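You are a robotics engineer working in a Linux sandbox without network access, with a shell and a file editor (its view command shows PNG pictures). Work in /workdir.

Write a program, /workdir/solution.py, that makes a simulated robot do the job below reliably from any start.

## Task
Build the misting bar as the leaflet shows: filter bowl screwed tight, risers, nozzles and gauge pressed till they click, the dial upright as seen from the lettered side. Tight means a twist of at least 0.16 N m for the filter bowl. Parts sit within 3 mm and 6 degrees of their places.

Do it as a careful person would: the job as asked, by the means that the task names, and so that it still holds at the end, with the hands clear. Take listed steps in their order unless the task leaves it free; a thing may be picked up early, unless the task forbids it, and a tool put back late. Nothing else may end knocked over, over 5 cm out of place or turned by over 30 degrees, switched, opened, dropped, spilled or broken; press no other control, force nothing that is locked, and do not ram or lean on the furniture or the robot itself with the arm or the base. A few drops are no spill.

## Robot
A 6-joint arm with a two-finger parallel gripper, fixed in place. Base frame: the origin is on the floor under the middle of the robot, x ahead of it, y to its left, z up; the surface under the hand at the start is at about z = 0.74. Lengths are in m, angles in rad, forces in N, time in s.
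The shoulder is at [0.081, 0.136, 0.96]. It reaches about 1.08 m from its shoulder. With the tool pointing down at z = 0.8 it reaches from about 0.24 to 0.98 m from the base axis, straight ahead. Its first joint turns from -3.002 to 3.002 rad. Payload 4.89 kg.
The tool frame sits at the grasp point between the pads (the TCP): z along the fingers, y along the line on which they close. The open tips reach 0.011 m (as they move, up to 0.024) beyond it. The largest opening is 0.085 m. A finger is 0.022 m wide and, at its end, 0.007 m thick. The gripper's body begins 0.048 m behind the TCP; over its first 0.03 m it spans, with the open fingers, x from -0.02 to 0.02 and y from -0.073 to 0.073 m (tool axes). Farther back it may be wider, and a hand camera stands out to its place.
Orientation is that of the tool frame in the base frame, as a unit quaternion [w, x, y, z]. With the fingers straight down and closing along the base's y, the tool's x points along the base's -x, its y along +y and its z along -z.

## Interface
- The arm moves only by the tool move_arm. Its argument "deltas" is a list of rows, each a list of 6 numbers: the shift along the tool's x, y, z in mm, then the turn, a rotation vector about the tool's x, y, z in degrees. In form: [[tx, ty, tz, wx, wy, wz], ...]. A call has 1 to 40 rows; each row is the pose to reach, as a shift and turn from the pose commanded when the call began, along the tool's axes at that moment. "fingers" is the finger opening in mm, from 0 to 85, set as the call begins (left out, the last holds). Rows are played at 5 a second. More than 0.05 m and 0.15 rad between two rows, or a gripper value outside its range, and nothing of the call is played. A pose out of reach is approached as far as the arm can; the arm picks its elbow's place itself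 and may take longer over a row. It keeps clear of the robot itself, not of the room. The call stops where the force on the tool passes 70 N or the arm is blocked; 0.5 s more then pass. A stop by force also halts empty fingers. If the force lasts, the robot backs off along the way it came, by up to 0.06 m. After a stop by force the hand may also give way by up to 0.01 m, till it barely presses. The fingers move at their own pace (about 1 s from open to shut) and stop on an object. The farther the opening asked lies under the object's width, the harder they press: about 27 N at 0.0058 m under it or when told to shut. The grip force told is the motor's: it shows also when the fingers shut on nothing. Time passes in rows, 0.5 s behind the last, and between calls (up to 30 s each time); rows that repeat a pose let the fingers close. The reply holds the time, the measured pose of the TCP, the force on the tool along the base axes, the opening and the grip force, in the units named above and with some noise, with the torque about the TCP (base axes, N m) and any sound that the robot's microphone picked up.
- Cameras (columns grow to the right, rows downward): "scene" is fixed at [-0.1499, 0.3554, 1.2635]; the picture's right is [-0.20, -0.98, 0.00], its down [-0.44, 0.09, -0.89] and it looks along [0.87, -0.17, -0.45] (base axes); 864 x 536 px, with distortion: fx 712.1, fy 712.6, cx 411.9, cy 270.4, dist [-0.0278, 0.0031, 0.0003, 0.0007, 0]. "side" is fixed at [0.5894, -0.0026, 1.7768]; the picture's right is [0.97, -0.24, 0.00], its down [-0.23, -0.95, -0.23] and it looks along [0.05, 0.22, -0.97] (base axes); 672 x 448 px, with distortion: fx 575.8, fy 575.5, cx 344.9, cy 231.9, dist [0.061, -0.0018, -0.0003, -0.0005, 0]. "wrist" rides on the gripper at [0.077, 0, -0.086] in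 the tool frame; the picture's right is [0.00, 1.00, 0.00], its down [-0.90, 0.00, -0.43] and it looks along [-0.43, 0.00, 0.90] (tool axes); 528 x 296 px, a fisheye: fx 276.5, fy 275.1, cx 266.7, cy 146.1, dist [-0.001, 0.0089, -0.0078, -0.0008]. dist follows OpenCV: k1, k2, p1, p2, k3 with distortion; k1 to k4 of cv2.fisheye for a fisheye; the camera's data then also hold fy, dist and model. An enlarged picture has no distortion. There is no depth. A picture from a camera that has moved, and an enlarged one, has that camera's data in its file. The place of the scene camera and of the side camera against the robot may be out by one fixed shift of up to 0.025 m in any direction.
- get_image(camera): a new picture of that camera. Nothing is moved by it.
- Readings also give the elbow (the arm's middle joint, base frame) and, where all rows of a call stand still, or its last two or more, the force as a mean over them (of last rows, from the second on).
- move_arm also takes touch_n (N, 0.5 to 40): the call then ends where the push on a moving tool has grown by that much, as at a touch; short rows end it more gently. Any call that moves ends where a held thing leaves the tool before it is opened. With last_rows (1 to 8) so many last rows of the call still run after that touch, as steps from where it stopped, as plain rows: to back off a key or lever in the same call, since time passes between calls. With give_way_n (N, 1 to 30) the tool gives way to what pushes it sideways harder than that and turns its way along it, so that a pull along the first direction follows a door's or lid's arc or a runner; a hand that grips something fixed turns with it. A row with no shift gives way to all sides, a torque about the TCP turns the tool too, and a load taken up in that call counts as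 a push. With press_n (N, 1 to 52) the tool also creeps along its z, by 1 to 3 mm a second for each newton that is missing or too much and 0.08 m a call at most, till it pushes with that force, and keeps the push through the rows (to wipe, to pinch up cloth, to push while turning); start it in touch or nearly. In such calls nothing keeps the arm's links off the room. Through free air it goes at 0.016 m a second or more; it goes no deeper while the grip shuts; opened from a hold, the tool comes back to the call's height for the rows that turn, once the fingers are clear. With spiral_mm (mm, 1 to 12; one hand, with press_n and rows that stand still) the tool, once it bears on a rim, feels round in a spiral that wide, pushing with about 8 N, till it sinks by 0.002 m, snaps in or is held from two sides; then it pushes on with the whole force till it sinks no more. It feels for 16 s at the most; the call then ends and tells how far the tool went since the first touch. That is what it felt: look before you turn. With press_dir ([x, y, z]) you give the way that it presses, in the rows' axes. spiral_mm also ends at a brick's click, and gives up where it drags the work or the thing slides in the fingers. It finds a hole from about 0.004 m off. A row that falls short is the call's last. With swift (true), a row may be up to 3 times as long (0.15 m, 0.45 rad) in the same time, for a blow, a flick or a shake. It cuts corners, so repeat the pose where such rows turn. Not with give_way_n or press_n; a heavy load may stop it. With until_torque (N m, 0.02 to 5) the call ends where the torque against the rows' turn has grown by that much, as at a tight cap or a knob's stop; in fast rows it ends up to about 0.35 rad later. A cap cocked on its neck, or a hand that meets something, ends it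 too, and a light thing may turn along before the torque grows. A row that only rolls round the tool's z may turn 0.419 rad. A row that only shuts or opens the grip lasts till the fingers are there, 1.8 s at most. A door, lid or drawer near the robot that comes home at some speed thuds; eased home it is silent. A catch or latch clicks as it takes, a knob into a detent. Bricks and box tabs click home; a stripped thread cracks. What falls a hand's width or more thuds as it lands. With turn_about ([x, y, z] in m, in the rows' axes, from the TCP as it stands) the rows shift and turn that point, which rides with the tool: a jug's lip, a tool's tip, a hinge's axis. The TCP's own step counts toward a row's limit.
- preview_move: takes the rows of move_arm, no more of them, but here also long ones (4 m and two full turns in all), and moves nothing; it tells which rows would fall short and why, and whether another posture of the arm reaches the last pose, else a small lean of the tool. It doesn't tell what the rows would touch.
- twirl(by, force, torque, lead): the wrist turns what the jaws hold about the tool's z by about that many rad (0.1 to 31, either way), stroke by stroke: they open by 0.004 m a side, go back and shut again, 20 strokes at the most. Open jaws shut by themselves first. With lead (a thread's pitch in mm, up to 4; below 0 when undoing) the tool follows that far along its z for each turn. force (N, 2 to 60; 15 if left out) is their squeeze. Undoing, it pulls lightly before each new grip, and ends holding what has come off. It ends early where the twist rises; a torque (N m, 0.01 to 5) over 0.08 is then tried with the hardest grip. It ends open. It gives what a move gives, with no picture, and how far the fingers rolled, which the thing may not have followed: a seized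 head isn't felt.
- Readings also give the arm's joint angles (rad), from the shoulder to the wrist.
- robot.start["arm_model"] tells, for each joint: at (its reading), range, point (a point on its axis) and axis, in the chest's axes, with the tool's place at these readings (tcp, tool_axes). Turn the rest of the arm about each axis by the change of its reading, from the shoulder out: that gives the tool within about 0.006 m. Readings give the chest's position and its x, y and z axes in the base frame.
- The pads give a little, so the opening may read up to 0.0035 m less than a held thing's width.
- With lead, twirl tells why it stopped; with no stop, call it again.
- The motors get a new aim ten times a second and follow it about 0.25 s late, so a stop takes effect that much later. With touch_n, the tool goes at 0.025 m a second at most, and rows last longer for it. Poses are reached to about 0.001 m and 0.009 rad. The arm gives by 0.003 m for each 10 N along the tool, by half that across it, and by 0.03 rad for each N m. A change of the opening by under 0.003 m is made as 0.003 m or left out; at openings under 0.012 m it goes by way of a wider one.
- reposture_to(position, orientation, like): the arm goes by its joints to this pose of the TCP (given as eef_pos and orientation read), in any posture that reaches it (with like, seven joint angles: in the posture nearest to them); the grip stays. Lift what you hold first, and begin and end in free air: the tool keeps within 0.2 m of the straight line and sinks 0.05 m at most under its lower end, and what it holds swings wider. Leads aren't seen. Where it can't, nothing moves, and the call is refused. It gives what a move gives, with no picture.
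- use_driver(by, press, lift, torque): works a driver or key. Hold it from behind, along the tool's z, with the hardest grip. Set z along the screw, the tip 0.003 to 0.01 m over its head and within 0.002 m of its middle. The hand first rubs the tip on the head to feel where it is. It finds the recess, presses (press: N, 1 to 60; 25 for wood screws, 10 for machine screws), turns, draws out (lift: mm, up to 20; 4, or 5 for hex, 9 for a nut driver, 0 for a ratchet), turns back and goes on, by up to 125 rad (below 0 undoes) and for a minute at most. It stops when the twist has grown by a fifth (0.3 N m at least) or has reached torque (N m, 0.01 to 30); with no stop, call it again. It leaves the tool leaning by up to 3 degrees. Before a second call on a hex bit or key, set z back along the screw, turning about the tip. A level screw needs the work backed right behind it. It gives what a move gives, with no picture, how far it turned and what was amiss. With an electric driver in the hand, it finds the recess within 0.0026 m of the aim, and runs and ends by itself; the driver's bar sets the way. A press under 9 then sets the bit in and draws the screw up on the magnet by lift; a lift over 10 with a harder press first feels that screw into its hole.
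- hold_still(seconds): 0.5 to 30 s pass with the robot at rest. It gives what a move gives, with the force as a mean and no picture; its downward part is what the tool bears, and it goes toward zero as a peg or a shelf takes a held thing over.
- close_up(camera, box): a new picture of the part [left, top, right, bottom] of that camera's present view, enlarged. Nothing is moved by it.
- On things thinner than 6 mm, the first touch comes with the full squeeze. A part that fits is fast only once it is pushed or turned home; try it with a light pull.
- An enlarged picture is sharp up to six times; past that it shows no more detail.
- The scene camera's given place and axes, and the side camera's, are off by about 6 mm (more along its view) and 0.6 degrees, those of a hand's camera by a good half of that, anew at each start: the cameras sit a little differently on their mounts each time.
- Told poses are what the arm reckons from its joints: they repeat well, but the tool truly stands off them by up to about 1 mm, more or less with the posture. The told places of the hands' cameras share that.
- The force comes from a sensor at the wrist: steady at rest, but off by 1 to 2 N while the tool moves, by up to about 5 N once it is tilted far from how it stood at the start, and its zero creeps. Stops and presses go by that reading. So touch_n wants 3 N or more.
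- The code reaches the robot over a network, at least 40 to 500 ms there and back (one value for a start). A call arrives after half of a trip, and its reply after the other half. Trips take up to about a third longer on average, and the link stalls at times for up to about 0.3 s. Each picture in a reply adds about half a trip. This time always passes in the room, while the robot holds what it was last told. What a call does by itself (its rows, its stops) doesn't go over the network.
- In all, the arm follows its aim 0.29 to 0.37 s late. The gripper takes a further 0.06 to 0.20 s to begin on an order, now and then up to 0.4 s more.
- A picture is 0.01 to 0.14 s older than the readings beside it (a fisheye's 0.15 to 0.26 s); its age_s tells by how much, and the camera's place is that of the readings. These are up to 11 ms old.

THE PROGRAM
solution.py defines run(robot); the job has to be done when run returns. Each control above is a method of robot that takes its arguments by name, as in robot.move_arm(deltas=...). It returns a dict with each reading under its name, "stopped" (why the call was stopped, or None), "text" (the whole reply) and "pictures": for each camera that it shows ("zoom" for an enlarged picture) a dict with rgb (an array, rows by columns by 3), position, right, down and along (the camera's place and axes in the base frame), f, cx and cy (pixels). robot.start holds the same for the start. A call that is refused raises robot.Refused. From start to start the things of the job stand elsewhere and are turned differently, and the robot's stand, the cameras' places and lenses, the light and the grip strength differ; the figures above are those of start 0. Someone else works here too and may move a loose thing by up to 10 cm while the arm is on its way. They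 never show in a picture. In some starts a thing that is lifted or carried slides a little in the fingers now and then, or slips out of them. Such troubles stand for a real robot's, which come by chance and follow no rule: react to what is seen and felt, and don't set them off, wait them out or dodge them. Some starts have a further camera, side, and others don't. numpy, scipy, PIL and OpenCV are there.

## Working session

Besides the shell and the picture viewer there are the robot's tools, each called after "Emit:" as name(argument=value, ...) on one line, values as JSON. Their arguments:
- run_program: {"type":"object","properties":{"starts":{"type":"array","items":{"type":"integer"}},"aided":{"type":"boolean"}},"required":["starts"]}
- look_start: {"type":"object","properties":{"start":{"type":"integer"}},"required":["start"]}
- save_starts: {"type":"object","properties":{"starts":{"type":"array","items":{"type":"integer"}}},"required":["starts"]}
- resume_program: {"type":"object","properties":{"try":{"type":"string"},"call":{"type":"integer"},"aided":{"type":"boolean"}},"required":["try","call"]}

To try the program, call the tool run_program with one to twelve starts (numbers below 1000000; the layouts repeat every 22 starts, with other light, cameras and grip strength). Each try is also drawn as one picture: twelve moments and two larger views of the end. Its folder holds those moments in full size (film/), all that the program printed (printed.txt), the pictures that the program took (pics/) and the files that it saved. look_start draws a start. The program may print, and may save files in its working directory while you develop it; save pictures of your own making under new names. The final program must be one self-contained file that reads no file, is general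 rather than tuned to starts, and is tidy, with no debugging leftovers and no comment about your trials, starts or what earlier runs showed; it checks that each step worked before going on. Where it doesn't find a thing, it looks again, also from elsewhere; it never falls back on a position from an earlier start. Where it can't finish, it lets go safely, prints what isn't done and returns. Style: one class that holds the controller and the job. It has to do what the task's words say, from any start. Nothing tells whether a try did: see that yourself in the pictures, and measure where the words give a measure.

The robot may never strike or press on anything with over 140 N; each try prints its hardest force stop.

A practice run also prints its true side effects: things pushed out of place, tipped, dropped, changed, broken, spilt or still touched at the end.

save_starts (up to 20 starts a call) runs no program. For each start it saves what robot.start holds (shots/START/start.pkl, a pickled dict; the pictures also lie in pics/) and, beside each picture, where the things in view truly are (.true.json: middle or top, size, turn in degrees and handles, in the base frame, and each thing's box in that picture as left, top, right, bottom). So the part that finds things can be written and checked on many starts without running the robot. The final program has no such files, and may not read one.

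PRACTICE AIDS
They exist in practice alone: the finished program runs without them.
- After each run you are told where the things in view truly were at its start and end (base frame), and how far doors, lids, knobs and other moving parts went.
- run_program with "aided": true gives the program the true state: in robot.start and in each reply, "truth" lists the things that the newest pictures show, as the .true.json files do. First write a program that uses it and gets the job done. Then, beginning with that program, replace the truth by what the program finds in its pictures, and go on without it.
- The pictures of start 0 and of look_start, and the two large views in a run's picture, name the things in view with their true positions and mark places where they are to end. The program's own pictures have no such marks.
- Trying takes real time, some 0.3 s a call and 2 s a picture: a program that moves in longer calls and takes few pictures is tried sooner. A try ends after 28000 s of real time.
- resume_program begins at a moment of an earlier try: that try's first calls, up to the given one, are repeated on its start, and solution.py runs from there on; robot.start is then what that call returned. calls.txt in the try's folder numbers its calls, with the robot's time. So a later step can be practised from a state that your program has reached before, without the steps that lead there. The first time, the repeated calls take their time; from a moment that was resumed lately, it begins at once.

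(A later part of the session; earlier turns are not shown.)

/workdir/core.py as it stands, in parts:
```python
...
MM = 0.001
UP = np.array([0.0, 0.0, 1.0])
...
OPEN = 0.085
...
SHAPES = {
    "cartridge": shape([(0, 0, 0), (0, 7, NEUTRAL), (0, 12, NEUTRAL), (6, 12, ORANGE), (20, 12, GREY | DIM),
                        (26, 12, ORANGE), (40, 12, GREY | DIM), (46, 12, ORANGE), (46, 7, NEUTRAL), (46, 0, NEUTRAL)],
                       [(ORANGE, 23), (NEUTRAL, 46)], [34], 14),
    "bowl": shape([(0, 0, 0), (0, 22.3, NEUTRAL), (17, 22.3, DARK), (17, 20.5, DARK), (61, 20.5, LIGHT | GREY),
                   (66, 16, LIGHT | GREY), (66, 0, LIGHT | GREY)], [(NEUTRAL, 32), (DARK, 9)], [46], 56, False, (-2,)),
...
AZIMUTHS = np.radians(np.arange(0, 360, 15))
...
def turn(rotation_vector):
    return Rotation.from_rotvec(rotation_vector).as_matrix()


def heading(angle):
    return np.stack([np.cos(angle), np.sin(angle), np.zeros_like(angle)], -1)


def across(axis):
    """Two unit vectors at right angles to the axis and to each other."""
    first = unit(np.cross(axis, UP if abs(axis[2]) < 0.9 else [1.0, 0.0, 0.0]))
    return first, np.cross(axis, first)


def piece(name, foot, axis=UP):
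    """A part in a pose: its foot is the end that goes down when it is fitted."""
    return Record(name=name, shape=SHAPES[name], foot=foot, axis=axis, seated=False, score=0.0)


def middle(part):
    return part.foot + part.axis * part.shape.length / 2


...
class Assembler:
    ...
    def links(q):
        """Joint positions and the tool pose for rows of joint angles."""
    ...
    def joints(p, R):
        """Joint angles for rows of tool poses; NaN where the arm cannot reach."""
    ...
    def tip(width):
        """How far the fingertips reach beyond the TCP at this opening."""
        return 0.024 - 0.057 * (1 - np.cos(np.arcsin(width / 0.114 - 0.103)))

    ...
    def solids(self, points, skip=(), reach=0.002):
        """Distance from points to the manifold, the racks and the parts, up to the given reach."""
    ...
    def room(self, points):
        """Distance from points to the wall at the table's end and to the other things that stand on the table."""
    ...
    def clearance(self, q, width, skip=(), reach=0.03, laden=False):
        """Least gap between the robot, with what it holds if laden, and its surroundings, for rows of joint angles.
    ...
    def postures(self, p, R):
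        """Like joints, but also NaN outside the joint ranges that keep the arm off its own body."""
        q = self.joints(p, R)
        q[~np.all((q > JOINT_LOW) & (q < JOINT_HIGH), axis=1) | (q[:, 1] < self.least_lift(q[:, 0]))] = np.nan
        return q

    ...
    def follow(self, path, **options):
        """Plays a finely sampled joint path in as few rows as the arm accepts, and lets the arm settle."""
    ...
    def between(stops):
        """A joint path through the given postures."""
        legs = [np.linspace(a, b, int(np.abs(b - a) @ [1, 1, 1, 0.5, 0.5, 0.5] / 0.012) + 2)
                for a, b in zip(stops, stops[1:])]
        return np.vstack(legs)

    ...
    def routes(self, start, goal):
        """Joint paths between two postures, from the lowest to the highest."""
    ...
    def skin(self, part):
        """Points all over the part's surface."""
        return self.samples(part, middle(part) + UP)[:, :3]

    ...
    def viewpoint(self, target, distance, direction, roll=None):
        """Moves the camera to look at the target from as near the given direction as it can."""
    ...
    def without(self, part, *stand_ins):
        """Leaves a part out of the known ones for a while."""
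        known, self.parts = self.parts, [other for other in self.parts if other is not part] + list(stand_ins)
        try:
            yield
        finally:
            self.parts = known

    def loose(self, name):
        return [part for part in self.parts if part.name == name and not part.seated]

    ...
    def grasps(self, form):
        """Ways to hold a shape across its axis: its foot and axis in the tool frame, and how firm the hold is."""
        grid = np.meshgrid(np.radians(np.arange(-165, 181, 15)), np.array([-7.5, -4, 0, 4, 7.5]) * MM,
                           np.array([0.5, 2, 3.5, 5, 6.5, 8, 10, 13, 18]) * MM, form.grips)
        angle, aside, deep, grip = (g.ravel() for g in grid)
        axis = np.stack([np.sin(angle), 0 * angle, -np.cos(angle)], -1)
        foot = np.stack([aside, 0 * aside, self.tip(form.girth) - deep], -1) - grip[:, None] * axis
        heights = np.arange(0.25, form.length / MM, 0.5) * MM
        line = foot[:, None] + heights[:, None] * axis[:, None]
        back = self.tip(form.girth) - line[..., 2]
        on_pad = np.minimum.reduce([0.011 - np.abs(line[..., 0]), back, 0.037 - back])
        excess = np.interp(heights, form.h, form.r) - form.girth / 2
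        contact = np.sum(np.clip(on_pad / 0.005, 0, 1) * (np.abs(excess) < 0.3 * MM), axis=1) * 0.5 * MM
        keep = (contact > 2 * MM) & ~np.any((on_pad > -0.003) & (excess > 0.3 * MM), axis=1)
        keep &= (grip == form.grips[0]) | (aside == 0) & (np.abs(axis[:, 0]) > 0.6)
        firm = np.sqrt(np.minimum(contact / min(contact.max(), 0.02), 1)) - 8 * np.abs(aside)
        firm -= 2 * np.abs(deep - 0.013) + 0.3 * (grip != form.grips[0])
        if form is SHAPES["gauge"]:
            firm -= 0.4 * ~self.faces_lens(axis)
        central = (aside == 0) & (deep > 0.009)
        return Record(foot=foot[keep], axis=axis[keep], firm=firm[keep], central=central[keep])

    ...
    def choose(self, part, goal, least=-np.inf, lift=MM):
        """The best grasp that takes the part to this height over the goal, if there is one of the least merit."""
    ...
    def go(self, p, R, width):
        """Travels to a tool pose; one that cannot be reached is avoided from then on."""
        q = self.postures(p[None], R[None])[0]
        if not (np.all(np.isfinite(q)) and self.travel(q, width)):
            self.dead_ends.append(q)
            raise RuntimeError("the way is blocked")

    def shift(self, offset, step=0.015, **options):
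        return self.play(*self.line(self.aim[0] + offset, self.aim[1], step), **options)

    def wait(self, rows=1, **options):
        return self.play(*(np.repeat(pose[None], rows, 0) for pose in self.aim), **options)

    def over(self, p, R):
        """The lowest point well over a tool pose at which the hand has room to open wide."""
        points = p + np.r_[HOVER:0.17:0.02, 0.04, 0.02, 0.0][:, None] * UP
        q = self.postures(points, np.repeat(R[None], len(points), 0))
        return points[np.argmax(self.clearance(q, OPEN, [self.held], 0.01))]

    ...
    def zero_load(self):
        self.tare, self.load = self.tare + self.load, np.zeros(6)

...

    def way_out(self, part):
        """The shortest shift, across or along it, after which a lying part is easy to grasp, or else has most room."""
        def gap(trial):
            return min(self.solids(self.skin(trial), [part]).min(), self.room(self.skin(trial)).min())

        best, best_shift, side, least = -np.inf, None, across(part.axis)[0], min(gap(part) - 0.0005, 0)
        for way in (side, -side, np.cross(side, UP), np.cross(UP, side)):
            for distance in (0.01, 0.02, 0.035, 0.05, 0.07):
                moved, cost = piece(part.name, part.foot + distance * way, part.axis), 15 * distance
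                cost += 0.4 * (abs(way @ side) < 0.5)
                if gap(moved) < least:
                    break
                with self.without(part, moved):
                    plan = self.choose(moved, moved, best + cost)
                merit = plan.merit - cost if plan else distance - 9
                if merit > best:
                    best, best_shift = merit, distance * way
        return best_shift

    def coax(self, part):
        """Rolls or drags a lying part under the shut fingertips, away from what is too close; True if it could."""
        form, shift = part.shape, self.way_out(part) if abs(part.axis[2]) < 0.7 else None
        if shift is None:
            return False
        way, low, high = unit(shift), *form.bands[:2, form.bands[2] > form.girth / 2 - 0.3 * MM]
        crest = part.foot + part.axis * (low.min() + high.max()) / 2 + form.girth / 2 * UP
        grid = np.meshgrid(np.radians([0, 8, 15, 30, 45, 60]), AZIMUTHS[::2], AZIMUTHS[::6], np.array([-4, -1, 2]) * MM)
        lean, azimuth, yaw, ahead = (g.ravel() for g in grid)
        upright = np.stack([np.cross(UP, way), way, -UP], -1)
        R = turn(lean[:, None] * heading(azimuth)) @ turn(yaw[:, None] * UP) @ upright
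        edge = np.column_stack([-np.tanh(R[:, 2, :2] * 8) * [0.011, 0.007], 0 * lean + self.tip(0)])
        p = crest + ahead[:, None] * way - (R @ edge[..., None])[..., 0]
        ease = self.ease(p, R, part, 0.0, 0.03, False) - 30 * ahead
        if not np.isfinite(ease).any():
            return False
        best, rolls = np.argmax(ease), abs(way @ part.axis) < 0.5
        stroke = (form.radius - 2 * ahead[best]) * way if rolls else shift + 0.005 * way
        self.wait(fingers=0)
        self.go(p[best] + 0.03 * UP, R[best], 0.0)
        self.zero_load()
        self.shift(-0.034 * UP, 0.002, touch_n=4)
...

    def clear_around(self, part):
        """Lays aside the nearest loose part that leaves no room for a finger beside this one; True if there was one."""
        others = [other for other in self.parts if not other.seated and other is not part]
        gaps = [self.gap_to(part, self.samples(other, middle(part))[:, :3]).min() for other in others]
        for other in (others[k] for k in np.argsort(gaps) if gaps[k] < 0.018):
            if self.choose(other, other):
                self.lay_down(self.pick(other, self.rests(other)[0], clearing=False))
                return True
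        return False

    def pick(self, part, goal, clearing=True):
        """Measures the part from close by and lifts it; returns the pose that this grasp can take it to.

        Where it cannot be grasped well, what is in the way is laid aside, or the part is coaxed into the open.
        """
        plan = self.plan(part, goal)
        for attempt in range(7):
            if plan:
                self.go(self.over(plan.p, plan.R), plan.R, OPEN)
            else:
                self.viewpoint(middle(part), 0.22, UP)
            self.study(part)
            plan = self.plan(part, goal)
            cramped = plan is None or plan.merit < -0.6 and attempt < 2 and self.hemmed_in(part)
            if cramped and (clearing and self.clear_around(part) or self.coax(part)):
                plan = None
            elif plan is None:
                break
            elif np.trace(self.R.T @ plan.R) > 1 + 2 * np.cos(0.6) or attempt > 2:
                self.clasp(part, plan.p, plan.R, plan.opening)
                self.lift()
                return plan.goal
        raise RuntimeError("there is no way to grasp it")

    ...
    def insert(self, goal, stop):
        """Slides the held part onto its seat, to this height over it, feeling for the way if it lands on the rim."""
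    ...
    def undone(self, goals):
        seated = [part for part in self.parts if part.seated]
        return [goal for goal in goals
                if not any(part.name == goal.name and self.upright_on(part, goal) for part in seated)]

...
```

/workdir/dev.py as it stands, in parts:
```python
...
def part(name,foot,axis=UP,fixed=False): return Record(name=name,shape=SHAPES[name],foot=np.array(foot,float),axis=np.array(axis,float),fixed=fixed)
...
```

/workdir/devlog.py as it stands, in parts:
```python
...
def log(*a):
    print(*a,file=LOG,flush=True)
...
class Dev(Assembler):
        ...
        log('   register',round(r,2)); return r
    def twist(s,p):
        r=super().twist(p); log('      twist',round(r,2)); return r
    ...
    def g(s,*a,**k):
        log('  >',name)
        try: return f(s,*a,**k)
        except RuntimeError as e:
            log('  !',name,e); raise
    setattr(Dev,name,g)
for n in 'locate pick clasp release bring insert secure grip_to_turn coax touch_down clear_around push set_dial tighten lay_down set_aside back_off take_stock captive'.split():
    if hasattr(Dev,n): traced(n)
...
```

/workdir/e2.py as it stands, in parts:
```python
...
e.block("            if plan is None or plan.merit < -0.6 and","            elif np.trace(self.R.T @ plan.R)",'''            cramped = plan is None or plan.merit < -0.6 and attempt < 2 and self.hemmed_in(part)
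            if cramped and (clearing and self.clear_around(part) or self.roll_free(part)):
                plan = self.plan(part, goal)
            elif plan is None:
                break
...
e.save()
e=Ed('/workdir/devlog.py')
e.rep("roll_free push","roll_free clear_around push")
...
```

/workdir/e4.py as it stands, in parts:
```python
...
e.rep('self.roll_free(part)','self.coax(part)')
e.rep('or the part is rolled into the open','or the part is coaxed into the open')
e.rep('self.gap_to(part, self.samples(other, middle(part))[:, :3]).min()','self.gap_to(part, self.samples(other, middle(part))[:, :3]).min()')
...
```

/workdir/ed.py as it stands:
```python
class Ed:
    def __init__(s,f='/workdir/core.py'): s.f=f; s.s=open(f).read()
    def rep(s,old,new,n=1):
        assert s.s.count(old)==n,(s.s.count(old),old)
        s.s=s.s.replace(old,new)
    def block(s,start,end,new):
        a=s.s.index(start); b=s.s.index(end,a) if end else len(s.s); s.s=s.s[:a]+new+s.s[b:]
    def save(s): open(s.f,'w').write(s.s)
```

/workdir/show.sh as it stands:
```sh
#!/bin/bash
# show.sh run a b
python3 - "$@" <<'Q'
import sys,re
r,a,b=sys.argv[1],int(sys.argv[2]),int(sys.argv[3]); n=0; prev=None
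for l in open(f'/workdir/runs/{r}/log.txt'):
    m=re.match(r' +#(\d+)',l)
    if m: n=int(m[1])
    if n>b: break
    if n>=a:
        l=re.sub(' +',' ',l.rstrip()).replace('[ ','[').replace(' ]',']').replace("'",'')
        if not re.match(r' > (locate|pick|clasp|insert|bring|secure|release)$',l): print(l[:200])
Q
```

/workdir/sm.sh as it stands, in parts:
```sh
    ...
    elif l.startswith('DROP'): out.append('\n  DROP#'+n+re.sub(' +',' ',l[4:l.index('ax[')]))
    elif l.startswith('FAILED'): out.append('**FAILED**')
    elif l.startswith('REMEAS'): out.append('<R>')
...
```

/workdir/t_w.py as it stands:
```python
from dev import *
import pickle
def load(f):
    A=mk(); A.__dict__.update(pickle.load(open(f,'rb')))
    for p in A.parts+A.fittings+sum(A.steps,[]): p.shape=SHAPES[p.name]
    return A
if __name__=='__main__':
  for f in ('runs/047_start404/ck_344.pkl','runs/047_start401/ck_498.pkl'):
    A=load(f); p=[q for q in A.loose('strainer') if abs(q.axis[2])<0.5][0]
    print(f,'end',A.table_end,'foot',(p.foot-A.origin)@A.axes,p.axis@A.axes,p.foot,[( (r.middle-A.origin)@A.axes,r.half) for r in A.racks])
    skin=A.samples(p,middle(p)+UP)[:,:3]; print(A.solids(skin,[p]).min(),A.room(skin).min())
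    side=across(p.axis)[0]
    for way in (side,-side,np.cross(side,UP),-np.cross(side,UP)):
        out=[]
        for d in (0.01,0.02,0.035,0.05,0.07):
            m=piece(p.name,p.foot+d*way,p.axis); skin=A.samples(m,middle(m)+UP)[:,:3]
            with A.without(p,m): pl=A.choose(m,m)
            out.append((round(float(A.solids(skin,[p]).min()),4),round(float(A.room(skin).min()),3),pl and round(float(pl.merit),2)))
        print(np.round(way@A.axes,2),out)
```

```bash
cd /workdir; export OMP_NUM_THREADS=1; python3 - <<'E'
from ed import Ed
e=Ed()
e.block('    def way_out(self, part):','    def clear_around(self, part):','''    def way_out(self, part):
        """The side to which a lying part has to roll the least before it is easy to grasp, or else has most room."""
        def gap(trial):
            return min(self.solids(self.skin(trial), [part]).min(), self.room(self.skin(trial)).min())

        best, best_way, least = -np.inf, None, min(gap(part) - 0.0005, 0)
        for way in np.array([[1], [-1]]) * across(part.axis)[0]:
            for distance in (0.01, 0.02, 0.035, 0.05, 0.07):
                moved = piece(part.name, part.foot + distance * way, part.axis)
                if gap(moved) < least:
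                    break
                with self.without(part, moved):
                    plan = self.choose(moved, moved, best + 15 * distance)
                merit = plan.merit - 15 * distance if plan else distance - 9
                if merit > best:
                    best, best_way = merit, way
        return best_way

    def roll_free(self, part):
        """Rolls a lying part under the shut fingertips, away from whatever is too close to it; True if it could."""
        form, side = part.shape, self.way_out(part) if abs(part.axis[2]) < 0.7 else None
        if side is None:
            return False
        low, high = form.bands[:2, form.bands[2] > form.girth / 2 - 0.3 * MM]
        crest = part.foot + part.axis * (low.min() + high.max()) / 2 + form.girth / 2 * UP
        grid = np.meshgrid(np.radians([0, 15, 30, 45, 60]), AZIMUTHS[::2], AZIMUTHS[::6], np.array([-4, -1, 2]) * MM)
        lean, azimuth, yaw, ahead = (g.ravel() for g in grid)
        upright = np.stack([np.cross(UP, side), side, -UP], -1)
        R = turn(lean[:, None] * heading(azimuth)) @ turn(yaw[:, None] * UP) @ upright
        edge = np.column_stack([-np.tanh(R[:, 2, :2] * 8) * [0.011, 0.007], 0 * lean + self.tip(0)])
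        p = crest + ahead[:, None] * side - (R @ edge[..., None])[..., 0]
        ease = self.ease(p, R, part, 0.0, 0.03, False) - 30 * ahead
        if not np.isfinite(ease).any():
            return False
        best = np.argmax(ease)
        travel = 0.5 * form.radius - ahead[best]
        self.wait(fingers=0)
        self.go(p[best] + 0.03 * UP, R[best], 0.0)
        self.zero_load()
        self.shift(-0.034 * UP, 0.002, touch_n=4)
        self.shift(2 * travel * side, 0.003, press_n=5, press_dir=(-UP @ self.R).tolist())
        self.shift(0.03 * UP, 0.005)
        part.foot = part.foot + travel * side
        return True

''')
e.rep('''self.coax(part)):
                plan = None
''','''self.roll_free(part)):
                plan = self.plan(part, goal)
''')
e.rep('or the part is coaxed into the open','or the part is rolled into the open')
e.rep('np.array([-7.5, -4, 0, 4, 7.5]) * MM,','np.array([-10, -7.5, -4, 0, 4, 7.5, 10]) * MM,')
e.rep('''        firm = np.sqrt(np.minimum(contact''','''        keep &= (np.abs(aside) < 0.008) | (np.abs(axis[:, 0]) > 0.8) & (form is SHAPES["strainer"])
        firm = np.sqrt(np.minimum(contact''')
e.save()
E
sed -i 's/grip_to_turn coax/grip_to_turn roll_free/' devlog.py; sed -i 's/(coax|/(roll_free|/' sm.sh; awk 'length>120' core.py; python3 - <<'E'
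from t_w import *
for f in ('runs/047_start401/ck_498.pkl',):
    A=load(f); p=[q for q in A.loose('strainer') if abs(q.axis[2])<0.5][0]
    goal=[g for s in A.steps for g in A.undone(s)][0]
    pl=A.plan(p,goal); print(pl and (pl.merit,pl.goal is goal,(pl.p-A.origin)@A.axes,np.round(A.axes.T@pl.R,2)))
E
```

```text
(np.float64(-0.3163236041980006), False, array([-0.09281265, -0.09438595,  0.02563386]), array([[-0.01, -1.  , -0.  ],
       [-1.  ,  0.01, -0.07],
       [ 0.07,  0.  , -1.  ]]))
```

Emit:
resume_program(try="047_start401", call=498, aided=true)

```text
start 401: the program ran to its end; ended at 1127 s after 29 calls; force stops 0; side effects: none; picture: runs/050_start401/film.png
truly, at the start (base frame, m): nozzle strainer middle [0.798, 0.641, 0.752], turned -104.0 degrees; nozzle strainer middle [0.684, 0.574, 0.752], turned -176.0 degrees; nozzle strainer middle [0.677, 0.63, 0.752], turned 35.0 degrees; nozzle strainer middle [0.56, 0.652, 0.752], turned -135.0 degrees; filter cartridge middle [0.493, 0.528, 0.763], turned 114.0 degrees; blue riser middle [0.308, 0.6, 0.799], turned 0.0 degrees; blue mist nozzle middle [0.434, 0.538, 0.751], turned 57.0 degrees; red riser middle [0.204, 0.6, 0.784], turned 0.0 degrees; red mist nozzle middle [0.186, 0.694, 0.751], turned 113.0 degrees; green riser middle [0.256, 0.6, 0.807], turned 0.0 degrees; green mist nozzle middle [0.163, 0.532, 0.751], turned 117.0 degrees; yellow riser middle [0.36, 0.6, 0.792], turned 0.0 degrees; yellow mist nozzle middle [0.337, 0.505, 0.751], turned -23.0 degrees; pressure gauge middle [0.501, 0.832, 0.761], turned -25.0 degrees; filter bowl middle [0.757, 0.733, 0.762], turned 11.0 degrees
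truly, at the end (base frame, m): nozzle strainer middle [0.494, 0.73, 0.859], turned -89.0 degrees; nozzle strainer middle [0.439, 0.731, 0.889], turned -45.0 degrees; nozzle strainer middle [0.329, 0.731, 0.874], turned 65.0 degrees; nozzle strainer middle [0.384, 0.73, 0.844], turned -120.0 degrees; filter cartridge middle [0.616, 0.731, 0.809], turned 130.0 degrees; blue riser middle [0.329, 0.73, 0.828], turned 106.0 degrees; blue mist nozzle middle [0.434, 0.538, 0.751], turned 57.0 degrees; red riser middle [0.384, 0.73, 0.813], turned 0.0 degrees; red mist nozzle middle [0.186, 0.694, 0.751], turned 113.0 degrees; green riser middle [0.439, 0.73, 0.835], turned 0.0 degrees; green mist nozzle middle [0.163, 0.532, 0.751], turned 117.0 degrees; yellow riser middle [0.494, 0.73, 0.82], turned 0.0 degrees; yellow mist nozzle middle [0.337, 0.505, 0.751], turned -23.0 degrees; pressure gauge middle [0.552, 0.73, 0.799], turned 0.0 degrees; filter bowl middle [0.616, 0.73, 0.809], turned 33.0 degrees; misting manifold middle [0.481, 0.73, 0.77], turned 0.0 degrees
calls 527 pics 7 clock 1127 real 82 cpu 22
```

```bash
cd /workdir; cat > solution.py <<'E'
import sys; sys.path.insert(0,'/workdir')
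import devlog
def run(robot): devlog.run(robot,ck='/workdir/runs/047_start404/ck_344.pkl',keep=True,only=1)
E
```

```text
(no output)
```

Emit:
resume_program(try="047_start404", call=344, aided=true)

```text
start 404: the program ran to its end; ended at 1144 s after 127 calls; force stops 4, the hardest at 70 N; side effects: none; picture: runs/051_start404/film.png
truly, at the start (base frame, m): nozzle strainer middle [0.486, -0.657, 0.752], turned -19.0 degrees; nozzle strainer middle [0.5, -0.345, 0.752], turned 29.0 degrees; nozzle strainer middle [0.573, -0.655, 0.752], turned -120.0 degrees; nozzle strainer middle [0.687, -0.606, 0.752], turned -129.0 degrees; filter cartridge middle [0.618, -0.577, 0.763], turned 37.0 degrees; blue riser middle [0.45, -0.158, 0.799], turned -90.0 degrees; blue mist nozzle middle [0.695, -0.145, 0.751], turned -139.0 degrees; red riser middle [0.45, -0.054, 0.784], turned -90.0 degrees; red mist nozzle middle [0.551, 0.0, 0.751], turned -98.0 degrees; green riser middle [0.45, -0.106, 0.807], turned -90.0 degrees; green mist nozzle middle [0.569, -0.057, 0.751], turned -140.0 degrees; yellow riser middle [0.45, -0.21, 0.792], turned -90.0 degrees; yellow mist nozzle middle [0.36, -0.313, 0.751], turned 50.0 degrees; pressure gauge middle [0.372, -0.168, 0.761], turned -96.0 degrees; filter bowl middle [0.403, -0.564, 0.762], turned -154.0 degrees
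truly, at the end (base frame, m): nozzle strainer middle [0.486, -0.657, 0.752], turned -19.0 degrees; nozzle strainer middle [0.544, -0.297, 0.762], turned 16.0 degrees; nozzle strainer middle [0.461, -0.689, 0.746], turned 71.0 degrees; nozzle strainer middle [0.58, -0.235, 0.844], turned -114.0 degrees; filter cartridge middle [0.58, -0.466, 0.809], turned 55.0 degrees; blue riser middle [0.58, -0.179, 0.828], turned -75.0 degrees; blue mist nozzle middle [0.695, -0.145, 0.751], turned -139.0 degrees; red riser middle [0.58, -0.234, 0.813], turned -105.0 degrees; red mist nozzle middle [0.551, 0.0, 0.751], turned -98.0 degrees; green riser middle [0.58, -0.289, 0.835], turned -90.0 degrees; green mist nozzle middle [0.569, -0.057, 0.751], turned -140.0 degrees; yellow riser middle [0.58, -0.344, 0.82], turned -75.0 degrees; yellow mist nozzle middle [0.36, -0.313, 0.751], turned 50.0 degrees; pressure gauge middle [0.58, -0.402, 0.799], turned -90.0 degrees; filter bowl middle [0.58, -0.466, 0.809], turned 146.0 degrees; misting manifold middle [0.58, -0.331, 0.77], turned -90.0 degrees
strainer: there is no way to grasp it
strainer: the way is blocked
strainer: the way is blocked
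strainer: the way is blocked
strainer: the way is blocked
strainer: the way is blocked
strainer: the way is blocked
strainer: it slipped out of the fingers
calls 471 pics 26 clock 1144 real 264 cpu 77
```

```bash
cd /workdir; ./show.sh 051_start404 344 480 | cut -c1-190 | head -190
```

```text
 #345 t779 n3 {fingers: 85.0} [284.4 56.2 107.7] F [-0.9 -1.2 0.5] Tz 0.08 w 85.2
 #347 t781 n3 {fingers: 85.0} [284.8 11.4 127.6] F [-0.3 -1.1 0.3] Tz 0.01 w 85.2
 study strainer foot[366.3 47. 6.7] ax[-0.63 0.77 0.] sc0.81 err[-0.4 -0.2 -0.] 89d
 plan None 1.2s
 > clear_around
 > roll_free
 #349 t786 n1 {fingers: 0.0} [284.8 11.4 127.6] F [-0.4 -1. 0.2] Tz 0.02 w 0.0
 #350 t794 n35 {fingers: 0.0} [341.4 56.9 66.4] F [-1.3 -2. 0.] Tz 0.3 w 0.0
 #351 t799 n18 {touch_n: 4.0} [341.2 56.5 35.] F [-1. -1.2 3.9] Tz 0.27 w 0.0
 #352 t800 n1 {press_n: 5.0} [339.4 55.1 34.6] F [-1.4 -0.6 3.4] Tz 0.23 w 0.0
 #353 t802 n7 [339.5 55.3 62.3] F [-1.1 -1.5 0.1] Tz 0.24 w 0.0
 plan None 1.7s
 #354 t807 n11 {fingers: 85.0} [299. 13.2 109.4] F [-0.7 -1.4 0.1] Tz 0.11 w 85.2
 #356 t809 n3 {fingers: 85.0} [263.1 36.9 129.6] F [-1.2 -1.6 0.1] Tz 0.15 w 85.2
 study strainer foot[365.6 45.7 6.7] ax[-0.63 0.77 0.] sc0.82 err[-0.2 -1.5 -0.] 90d
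 plan None 1.6s
 > clear_around
 > roll_free
 #358 t815 n1 {fingers: 0.0} [263.2 36.8 129.6] F [-0.9 -1.8 0.7] Tz 0.14 w 0.0
 #359 t818 n11 {fingers: 0.0} [340.6 55.1 66.4] F [-1.3 -1.3 0.2] Tz 0.24 w 0.0
 #360 t823 n18 {touch_n: 4.0} [339.9 55. 34.6] F [-1.6 -1.3 4.2] Tz 0.3 w 0.0
 #361 t824 n1 {press_n: 5.0} [339.1 53.9 34.8] F [-1.2 -1.3 3.9] Tz 0.27 w 0.0
 #362 t826 n7 [339. 54.2 62.3] F [-1.4 -1.6 0.3] Tz 0.26 w 0.0
 plan None 1.5s
 #363 t831 n11 {fingers: 85.0} [297.4 11.8 108.8] F [-0.6 -1.2 0.] Tz 0.1 w 85.2
 #365 t833 n3 {fingers: 85.0} [260.6 35.2 128.7] F [-1.3 -1.3 0.3] Tz 0.14 w 85.2
 study strainer foot[365.7 45.6 6.7] ax[-0.63 0.77 0.] sc0.82 err[-0. -1.5 -0.] 90d
 plan None 1.6s
 > clear_around
 > roll_free
 #367 t839 n1 {fingers: 0.0} [260.7 35.1 128.7] F [-1.1 -1.3 0.4] Tz 0.12 w 0.0
 #368 t842 n10 {fingers: 0.0} [340.9 54.7 66.6] F [-1.4 -1.1 0.3] Tz 0.22 w 0.0
 #369 t846 n18 {touch_n: 4.0} [340.5 54.8 35.2] F [-1.6 -1.5 3.4] Tz 0.31 w 0.0
 #370 t848 n1 {press_n: 5.0} [339.4 54. 34.9] F [-1.2 -0.9 3.9] Tz 0.24 w 0.0
 #371 t850 n7 [339.2 53.3 61.9] F [-1.2 -2.1 0.3] Tz 0.29 w 0.0
 plan None 1.8s
 #372 t855 n11 {fingers: 85.0} [297.5 11.7 108.7] F [-0.7 -1.2 0.4] Tz 0.09 w 85.2
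 #374 t857 n3 {fingers: 85.0} [260.9 35.8 129.4] F [-1.5 -0.8 1.1] Tz 0.13 w 85.2
 study strainer foot[367. 46.7 6.7] ax[-0.63 0.77 0.] sc0.81 err[0.2 -0.5 -0.] 89d
 plan None 1.6s
 > clear_around
 > roll_free
 #376 t863 n1 {fingers: 0.0} [261.1 35.7 129.4] F [-1.6 -1.6 1.1] Tz 0.17 w 0.0
 #377 t866 n11 {fingers: 0.0} [342.3 56.1 67.2] F [-1.5 -1.1 0.9] Tz 0.23 w 0.0
 #378 t871 n18 {touch_n: 4.0} [342.2 56.3 35.] F [-1.1 -1.4 4.3] Tz 0.28 w 0.0
 #379 t872 n1 {press_n: 5.0} [340.9 55.6 34.9] F [-2. -1.1 4.1] Tz 0.29 w 0.0
 #380 t874 n7 [340.8 55.2 62.4] F [-1.1 -1.6 0.1] Tz 0.24 w 0.0
 plan None 1.5s
 #381 t879 n11 {fingers: 85.0} [298.9 12.5 108.8] F [-1.3 -1.3 0.] Tz 0.13 w 85.2
 #383 t881 n3 {fingers: 85.0} [262.3 36.5 128.6] F [-1.2 -1.6 0.4] Tz 0.15 w 85.2
 study strainer foot[365.7 45.7 6.7] ax[-0.63 0.77 0.] sc0.81 err[-0. -1.4 -0.] 89d
 plan None 1.7s
 > clear_around
 > roll_free
 #385 t887 n1 {fingers: 0.0} [262.5 36.4 128.7] F [-1.3 -1.7 0.4] Tz 0.16 w 0.0
 #386 t890 n11 {fingers: 0.0} [340.4 54.5 66.6] F [-1.4 -1.4 0.6] Tz 0.25 w 0.0
 #387 t895 n18 {touch_n: 4.0} [340.2 54.8 35.] F [-1.1 -0.5 3.9] Tz 0.21 w 0.0
 #388 t896 n1 {press_n: 5.0} [339.3 53.9 34.6] F [-1.1 -0.9 5.] Tz 0.25 w 0.0
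 #389 t899 n7 [339.1 54. 61.9] F [-1.3 -1.8 0.1] Tz 0.26 w 0.0
 plan None 1.8s
 #390 t904 n11 {fingers: 85.0} [297.7 11.7 109.3] F [-1.4 -2. 0.4] Tz 0.17 w 85.2
 #392 t906 n3 {fingers: 85.0} [261.2 34.5 129.4] F [-1.2 -1.2 0.6] Tz 0.13 w 85.2
 study strainer foot[365.8 45.7 6.7] ax[-0.64 0.77 0.] sc0.82 err[0.1 -1.5 -0.] 89d
 plan None 1.7s
 > clear_around
 > roll_free
 #394 t912 n1 {fingers: 0.0} [261.3 35. 129.2] F [-1.6 -1.3 0.5] Tz 0.16 w 0.0
 #395 t915 n11 {fingers: 0.0} [340.6 55. 66.9] F [-1.3 -1.4 0.2] Tz 0.25 w 0.0
 #396 t920 n18 {touch_n: 4.0} [340.3 55.5 35.1] F [-1.1 -1. 2.2] Tz 0.24 w 0.0 STOP 18: touch
 #397 t921 n1 {press_n: 5.0} [339. 53.6 35.2] F [-1. -0.9 3.1] Tz 0.26 w 0.0
 #398 t924 n7 [339.1 54. 63.2] F [-1.7 -1.6 0.5] Tz 0.26 w 0.0
 plan None 1.5s
 #399 t928 n11 {fingers: 85.0} [298.1 12.1 108.8] F [-1.4 -1.3 0.2] Tz 0.14 w 85.2
 #401 t930 n3 {fingers: 85.0} [261.4 35.3 129.2] F [-1.1 -1.6 0.8] Tz 0.13 w 85.2
 study strainer foot[363.8 43.9 6.7] ax[-0.64 0.76 0.] sc0.81 err[-0.1 -1.4 -0.] 90d
 plan None 1.6s
 > clear_around
 > roll_free
 #403 t936 n1 {fingers: 0.0} [261.4 35.2 129.1] F [-1.3 -1.3 1.] Tz 0.15 w 0.0
 #404 t939 n11 {fingers: 0.0} [338. 53.6 66.8] F [-1.2 -1.6 0.7] Tz 0.26 w 0.0
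 #405 t944 n18 {touch_n: 4.0} [338.2 53. 34.8] F [-1.1 -1.2 3.7] Tz 0.28 w 0.0
 #406 t945 n1 {press_n: 5.0} [337.1 52.2 34.8] F [-1.5 -1.1 4.8] Tz 0.29 w 0.0
 #407 t947 n7 [336.9 51.7 62.6] F [-1.5 -1.4 0.] Tz 0.24 w 0.0
 plan None 1.7s
 ! pick there is no way to grasp it
 > back_off
 #408 t952 n10 [336.6 51.9 202.1] F [-1.6 -1.7 0.4] Tz 0.28 w 0.0
 plan None 1.6s
 #409 t957 n13 {fingers: 85.0} [296.2 10.1 108.8] F [-0.7 -1.3 1.] Tz 0.12 w 85.2
 #411 t959 n3 {fingers: 85.0} [259.7 34.1 128.7] F [-1.6 -1.7 0.8] Tz 0.18 w 85.2
 study strainer foot[364.1 44.2 6.7] ax[-0.64 0.77 0.] sc0.80 err[0.3 -1.1 -0.] 90d
 plan None 2.0s
 > clear_around
 > roll_free
 #413 t966 n1 {fingers: 0.0} [260. 33.9 128.6] F [-1.3 -1.6 0.7] Tz 0.16 w 0.0
 #414 t969 n11 {fingers: 0.0} [339.2 53.7 67.4] F [-1.3 -1.8 0.5] Tz 0.29 w 0.0
 #415 t973 n18 {touch_n: 4.0} [338.9 53.7 35.] F [-2. -0.6 4.1] Tz 0.27 w 0.0
 #416 t974 n1 {press_n: 5.0} [337.8 52.3 34.7] F [-1.4 -0.3 4.3] Tz 0.27 w 0.0
 #417 t977 n7 [337.3 52. 62.7] F [-1.2 -1.6 0.6] Tz 0.25 w 0.0
 plan None 1.9s
 #418 t982 n11 {fingers: 85.0} [296.2 10.7 108.5] F [-1.5 -1.6 1.] Tz 0.17 w 85.2
 #420 t984 n3 {fingers: 85.0} [259.9 35.1 127.9] F [-1.3 -1.5 0.5] Tz 0.16 w 85.2
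 study strainer foot[364.8 44.7 6.7] ax[-0.65 0.76 0.] sc0.81 err[0.8 -0.6 -0.] 90d
 plan None 1.6s
 > clear_around
 > roll_free
 #422 t990 n1 {fingers: 0.0} [260.1 35. 127.9] F [-1.2 -1.8 0.4] Tz 0.16 w 0.0
 #423 t993 n11 {fingers: 0.0} [339.4 53.9 66.8] F [-1.9 -1.5 1.] Tz 0.28 w 0.0
 #424 t998 n18 {touch_n: 4.0} [339.5 53.3 35.] F [-1.2 -1.4 4.1] Tz 0.28 w 0.0
 #425 t999 n1 {press_n: 5.0} [337.7 51.9 34.7] F [-2.9 -2.3 3.8] Tz 0.29 w 0.0
 #426 t1001 n7 [337.3 51.8 62.] F [-1.3 -1.6 0.9] Tz 0.25 w 0.0
 plan None 1.8s
 #427 t1006 n11 {fingers: 85.0} [297.5 11.5 109.2] F [-1.6 -1.4 0.7] Tz 0.16 w 85.2
 #429 t1008 n3 {fingers: 85.0} [261.3 35.9 129.3] F [-1.8 -1.2 0.1] Tz 0.17 w 85.2
 study strainer foot[362.1 42.6 6.7] ax[-0.65 0.76 0.] sc0.82 err[0.2 -0.7 -0.] 90d
 plan None 1.7s
 > clear_around
 > roll_free
 #431 t1014 n1 {fingers: 0.0} [261.4 35.8 129.3] F [-1.6 -1.8 0.4] Tz 0.18 w 0.0
 #432 t1017 n11 {fingers: 0.0} [339.3 53.6 67.2] F [-1.5 -1.2 0.3] Tz 0.25 w 0.0
 #433 t1022 n18 {touch_n: 4.0} [339.1 53.9 34.9] F [-1.4 -1.4 4.] Tz 0.29 w 0.0
 #434 t1023 n3 {press_n: 5.0} [332.7 48.6 34.2] F [-1.5 -0.1 5.4] Tz 0.29 w 0.0
 #435 t1026 n7 [332.8 48.3 62.4] F [-1.9 -1.9 0.5] Tz 0.3 w 0.0
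 plan None 1.6s
 #436 t1030 n11 {fingers: 85.0} [292.3 6.7 107.5] F [-1.4 -1.5 0.5] Tz 0.16 w 85.2
 #438 t1033 n3 {fingers: 85.0} [256.6 30.7 127.] F [-1.3 -1.3 0.6] Tz 0.16 w 85.2
 study strainer foot[359. 40. 6.7] ax[-0.65 0.76 0.] sc0.82 err[0. -1.3 -0.] 90d
 plan None 1.7s
 > clear_around
 > roll_free
 #440 t1038 n1 {fingers: 0.0} [256.7 30.6 126.9] F [-1.4 -1.4 0.6] Tz 0.17 w 0.0
 #441 t1042 n11 {fingers: 0.0} [338.2 52.7 66.1] F [-1.4 -1.7 0.7] Tz 0.25 w 0.0
 #442 t1046 n18 {touch_n: 4.0} [338.5 53.3 33.6] F [-1.1 -1.8 3.7] Tz 0.29 w 0.0
 #443 t1048 n5 {press_n: 5.0} [327.5 43.6 34.7] F [-1. -1.8 4.7] Tz 0.36 w 0.0
 #444 t1051 n7 [327.4 44.1 62.5] F [-1.6 -2.1 0.4] Tz 0.3 w 0.0
 plan merit -0.66 phi -45 tilt 45 open 20 VIA strainer foot[-299.9 91.8 6.] ax[0.99 0.1 0.] sc0.00 3.9s
 ! pick the way is blocked
 > back_off
 #445 t1056 n4 [327.5 44. 122.4] F [-1.5 -1.7 0.2] Tz 0.26 w 0.0
 plan merit -0.66 phi 45 tilt 45 open 20 VIA strainer foot[-299.9 91.8 6.] ax[0.99 0.1 0.] sc0.00 3.8s
 ! pick the way is blocked
 > back_off
 #446 t1062 n6 [327.7 44. 202.4] F [-1.3 -1.1 0.5] Tz 0.19 w 0.0
 plan merit -0.91 phi 45 tilt 45 open 20 VIA strainer foot[240.6 -75. 6.] ax[-0.05 -1. 0.] sc0.00 3.6s
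 #447 t1073 n29 {fingers: 85.0} [323.4 51.4 120.7] F [-1. 0. -0.4] Tz -0.07 w 85.5 STOP 29: the force on the tool passed its limit at 70 N (the readings are from after the stop) {stops so fa
 #448 t1074 n3 [308.2 34.2 179.5] F [0.1 -1.4 -0.2] Tz -0.18 w 85.2 {stops so far: 1, the hardest at 70 N}
 ! pick the way is blocked
 > back_off
 #449 t1076 n4 [307.9 34.5 240.3] F [-0.4 -1.4 0.] Tz -0.15 w 85.2 {stops so far: 1, the hardest at 70 N}
 plan merit -0.90 phi -45 tilt 45 open 20 VIA strainer foot[-299.9 91.8 6.] ax[0.99 0.1 0.] sc0.00 3.0s
 #450 t1087 n38 {fingers: 85.0} [323.3 49.6 126.2] F [-0.1 0.1 0.6] Tz -0.13 w 85.5 STOP 38: the force on the tool passed its limit at 70 N (the readings are from after the stop) {stops so f
 #451 t1089 n3 [307. 33.8 180.6] F [-0.2 -1.3 0.] Tz -0.17 w 85.2 {stops so far: 2, the hardest at 70 N}
 ! pick the way is blocked
 > back_off
 #452 t1091 n5 [307. 33.8 240.4] F [-0.4 -1.3 0.] Tz -0.14 w 85.2 {stops so far: 2, the hardest at 70 N}
 plan merit -1.23 phi 45 tilt 45 open 20 VIA strainer foot[230.1 -183.2 6.] ax[-0.17 -0.99 0.] sc0.00 0.9s
 #453 t1098 n25 {fingers: 85.0} [327.1 65.1 87.8] F [6.9 20.7 0.2] Tz 1.34 w 86.4 {stops so far: 2, the hardest at 70 N}
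 #455 t1100 n3 {fingers: 85.0} [300.3 28.4 107.9] F [-0.9 -1.9 -0.1] Tz -0.14 w 85.2 {stops so far: 2, the hardest at 70 N}
 study strainer foot[354.4 35.7 6.7] ax[-0.65 0.76 0.] sc0.83 err[0.4 -0.7 -0.] 91d
 plan merit -1.40 phi 45 tilt 45 open 20 VIA strainer foot[230.1 -183.2 6.] ax[-0.17 -0.99 0.] sc0.00 1.0s
 #457 t1104 n3 {fingers: 20.0} [323.2 49.8 95.1] F [0.1 0.7 1.1] Tz -0.07 w 84.8 STOP 3: the force on the tool passed its limit at 70 N (the readings are from after the stop) {stops so far: 
 #458 t1105 n2 [308.2 34.1 104.6] F [-0.4 -1.5 0.6] Tz -0.16 w 84.8 {stops so far: 3, the hardest at 70 N}
 ! clasp the way is blocked
 ! pick the way is blocked
 > back_off
 #459 t1107 n4 [308.1 34.1 164.2] F [-0.5 -1.5 0.2] Tz -0.16 w 84.8 {stops so far: 3, the hardest at 70 N}
 plan merit -1.41 phi -45 tilt 45 open 20 VIA strainer foot[230.1 -183.2 6.] ax[-0.17 -0.99 0.] sc0.00 0.9s
 #460 t1112 n25 {fingers: 85.0} [325.3 51.4 116.6] F [-1.8 0.8 0.1] Tz -0.17 w 84.8 STOP 18: the force on the tool passed its limit at 70 N (the readings are from after the stop) {stops so f
 #461 t1114 n5 [323. 47.3 127.2] F [-0.5 -2. -0.1] Tz -0.18 w 84.8 {stops so far: 4, the hardest at 70 N}
 ! pick the way is blocked
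 > back_off
 #462 t1116 n6 [322.8 46.8 207.6] F [-0.5 -1.4 0.1] Tz -0.15 w 84.8 {stops so far: 4, the hardest at 70 N}
 plan merit -1.71 phi 45 tilt 45 open 20 VIA strainer foot[230.1 -183.2 6.] ax[-0.17 -0.99 0.] sc0.00 1.1s
 #463 t1121 n13 {fingers: 85.0} [327.2 65.5 93.] F [4. 21.8 8.2] Tz 1.3 w 86.1 {stops so far: 4, the hardest at 70 N}
 #465 t1123 n3 {fingers: 85.0} [302. 29. 108.4] F [-0.1 -1.6 -0.3] Tz -0.18 w 84.8 {stops so far: 4, the hardest at 70 N}
 study strainer foot[354.5 35.6 6.7] ax[-0.65 0.76 0.] sc0.83 err[0.5 -0.7 -0.] 90d
 plan merit -1.73 phi 45 tilt 45 open 20 VIA strainer foot[230.1 -183.2 6.] ax[-0.17 -0.99 0.] sc0.00 1.0s
 #467 t1129 n15 {fingers: 20.0} [334.6 57.9 87.4] F [-0.8 -1.6 0.3] Tz -0.13 w 19.6 {stops so far: 4, the hardest at 70 N}
 #468 t1133 n12 {touch_n: 6.0} [334.5 58. 27.2] F [-0.3 -1.3 0.2] Tz -0.13 w 19.6 {stops so far: 4, the hardest at 70 N}
 #469 t1134 n1 {fingers: 0.0} [334.5 58. 27.4] F [-0.4 -1.6 0.6] Tz -0.13 w 12.0 {stops so far: 4, the hardest at 70 N}
 #470 t1138 n10 {touch_n: 8.0} [334.6 58.1 62.3] F [-0.3 -1.4 -0.1] Tz -0.15 w 12.0 {stops so far: 4, the hardest at 70 N}
 > lay_down
 #471 t1144 n38 [250.1 -174.6 241.1] F [-1. -1.1 0.4] Tz 0.1 w 0.0 STOP 24: the held thing left the tool {heard: thud, stops so far: 4, the hardest at 70 N}
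 ! bring it slipped out of the fingers
 ! lay_down it slipped out of the fingers
 > back_off
DONE strainer 1144s
CHECKPOINT 471
```

View /workdir/runs/051_start404/film.png

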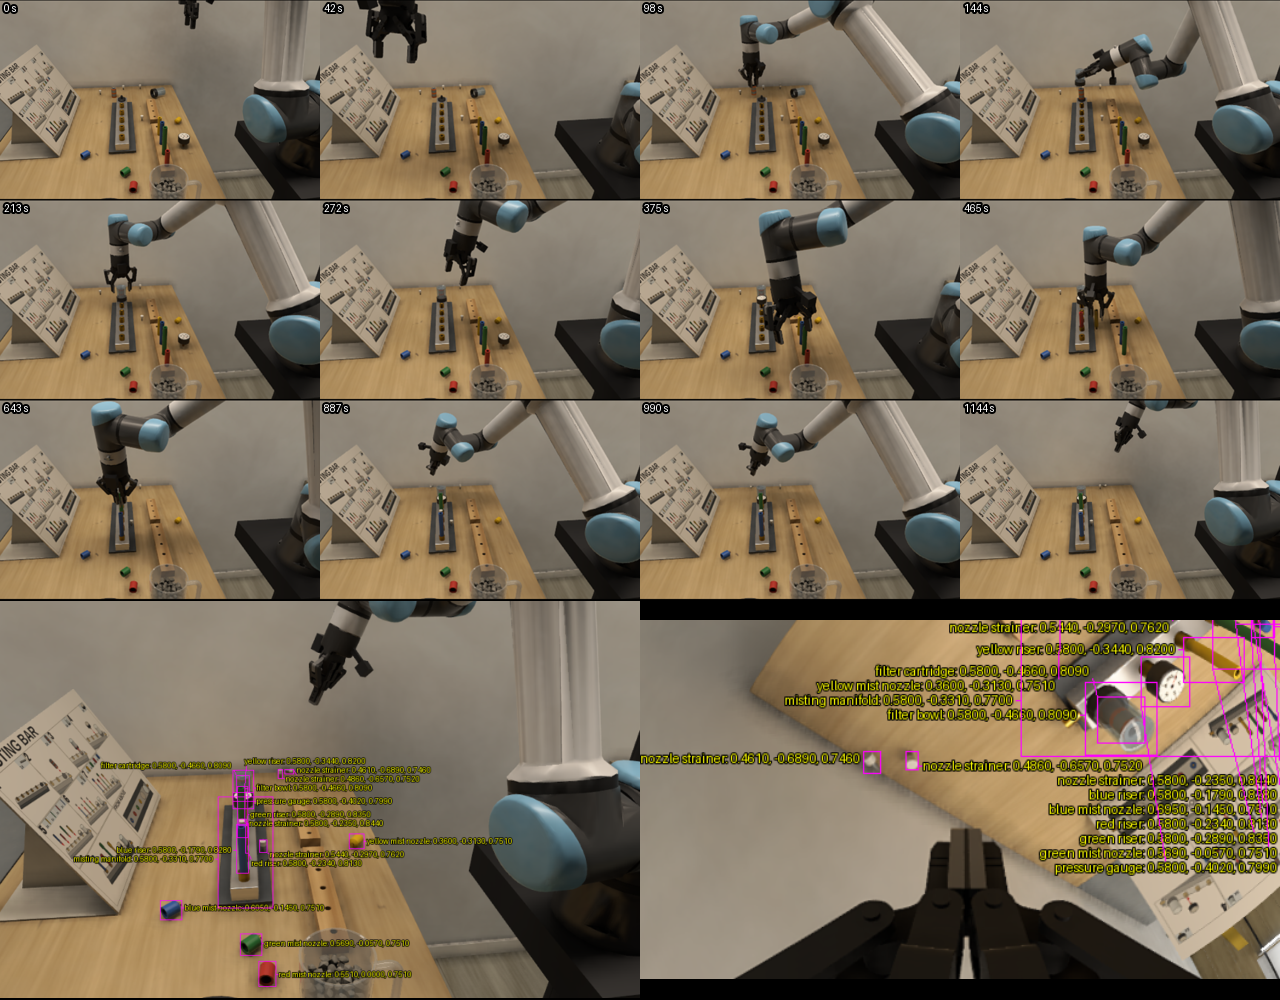

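```bash
cd /workdir; export OMP_NUM_THREADS=1; python3 - <<'E'
from ed import Ed
e=Ed()
e.block('    def travel(self, goal, width):','    # ---- pictures ----','''    def route(self, goal, width):
        """The lowest joint path to a posture that keeps clear of everything known, or the best there is; or None."""
        def worth(gap):
            return gap - 0.7 * np.maximum(gap - 0.005, 0)

        start = self.joints(self.p[None], self.R[None])[0]
        best, best_path = -0.012, None
        for path in self.routes(start if np.all(np.isfinite(start)) else self.q, goal):
            gaps = self.clearance(path[::2], width, [self.held], laden=bool(self.held))
            p = self.links(path[::2]).p
            wanted = np.minimum(gaps[0] + 0.2 * np.linalg.norm(p - p[0], axis=1),
                                gaps[-1] + 0.2 * np.linalg.norm(p - p[-1], axis=1))
            spare = np.min(worth(gaps) - worth(np.minimum(wanted, 0.02 if self.held else 0.03)))
            spare -= 0.006 * sum(np.abs(path - stop).max(axis=1).min() < 0.05 for stop in self.stops)
            if spare > best:
                best, best_path = spare, path
            if spare > -0.001:
                break
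        return best_path

    def travel(self, goal, width):
        """Takes the arm to a posture and empty fingers to an opening; True if it got there.

        Where either end is cramped, it goes with the narrower opening. Where the arm is stopped, it goes a little way
        back, and later paths avoid that posture.
        """
        if self.clearance(goal[None], width, [self.held])[0] < -0.001:
            return False
        wide, narrow = max(width, self.width), min(width, self.width)
        cramped = wide - narrow > 0.003 and self.clearance(np.array([self.q, goal]), wide).min() < 0.003
        if cramped and width < self.width:
            self.wait(fingers=width / MM)
        path = self.route(goal, narrow if cramped else wide)
        if path is None:
            return False
        if self.follow(path, **({} if self.held or cramped else {"fingers": width / MM})):
            return self.wait(fingers=width / MM) if cramped and width > narrow else True
        self.stops.append(self.q)
        self.follow(self.between([self.q, *path[np.abs(path - self.q).sum(axis=1).argmin()::-1][:25]]))
        return False

''')
e.rep('''            if plan:
                self.go(self.over(plan.p, plan.R), plan.R, OPEN)
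            else:
                self.viewpoint(middle(part), 0.22, UP)
''','''            hover = plan and self.postures(self.over(plan.p, plan.R)[None], plan.R[None])
            if not (plan and self.clearance(hover, OPEN)[0] > 0.002 and self.travel(hover[0], OPEN)):
                self.viewpoint(middle(part), 0.22, UP)
''')
e.save()
E
grep -n "self.travel(\|self.go(" core.py; awk 'length>120' core.py
```

```text
711:        return any(np.isfinite(cost[k]) and self.travel(q[k], OPEN) for k in np.argsort(cost)[:3])
718:        return np.all(np.isfinite(q[best])) and self.travel(q[best], width)
1242:        if not (np.all(np.isfinite(q)) and self.travel(q, width)):
1274:        self.go(p + HOVER * UP, R, opening)
1350:        self.go(p[best] + 0.03 * UP, R[best], 0.0)
1376:            if not (plan and self.clearance(hover, OPEN)[0] > 0.002 and self.travel(hover[0], OPEN)):
1443:            self.go(*start, self.width)
1459:            self.go(p[0, np.argmax(ease)] + (height - lift) * UP, R[0, np.argmax(ease)], self.width)
1488:                self.go(p + (entry + 0.02) * UP, R, self.width)
1537:        self.go(p[best] + 0.03 * UP, R[best], 0.0)
1748:        self.go(p[best] + 0.12 * UP, R[best], self.width)
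```

```bash
cd /workdir; export OMP_NUM_THREADS=1; python3 - <<'E'
from ed import Ed
e=Ed()
e.rep('''            hover = plan and self.postures(self.over(plan.p, plan.R)[None], plan.R[None])
            if not (plan and self.clearance(hover, OPEN)[0] > 0.002 and self.travel(hover[0], OPEN)):
                self.viewpoint(middle(part), 0.22, UP)
''','''            hover = plan and self.over(plan.p, plan.R)
            if plan and self.clearance(self.postures(hover[None], plan.R[None]), OPEN)[0] > 0.002:
                self.go(hover, plan.R, OPEN)
            else:
                self.viewpoint(middle(part), 0.22, UP)
''')
e.rep('''        if self.clearance(goal[None], width, [self.held])[0] < -0.001:
            return False
        wide, narrow = max(width, self.width), min(width, self.width)
''','''        width = self.width if self.held else width
        if self.clearance(goal[None], width, [self.held])[0] < -0.001:
            return False
        wide, narrow = max(width, self.width), min(width, self.width)
''')
e.save()
d=Ed('/workdir/devlog.py')
d.rep('''    def twist(s,p):''','''    def travel(s,goal,width):
        w=s.width if s.held else width; g=s.clearance(goal[None],w,[s.held])[0]; c=s.clearance(np.array([s.q,goal]),max(w,s.width))
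        if g<0.0008 or abs(w-s.width)>0.003 and c.min()<0.003: log('   CRAMPED',round(g*1e3,1),np.round(c*1e3,1),round(s.width*1e3),round(w*1e3))
        return super().travel(goal,width)
    def twist(s,p):''')
d.save()
E
sed -i "s/    elif l.startswith('FAILED')/    elif 'CRAMPED' in l: out.append('<C#'+n+re.sub(' +',' ',l[10:])+'>')\n    elif l.startswith('FAILED')/" sm.sh; cat > solution.py <<'E'
import sys; sys.path.insert(0,'/workdir')
import devlog
def run(robot): devlog.run(robot,ck='/workdir/runs/047_start404/ck_344.pkl',keep=True,only=1)
E
```

```text
(no output)
```

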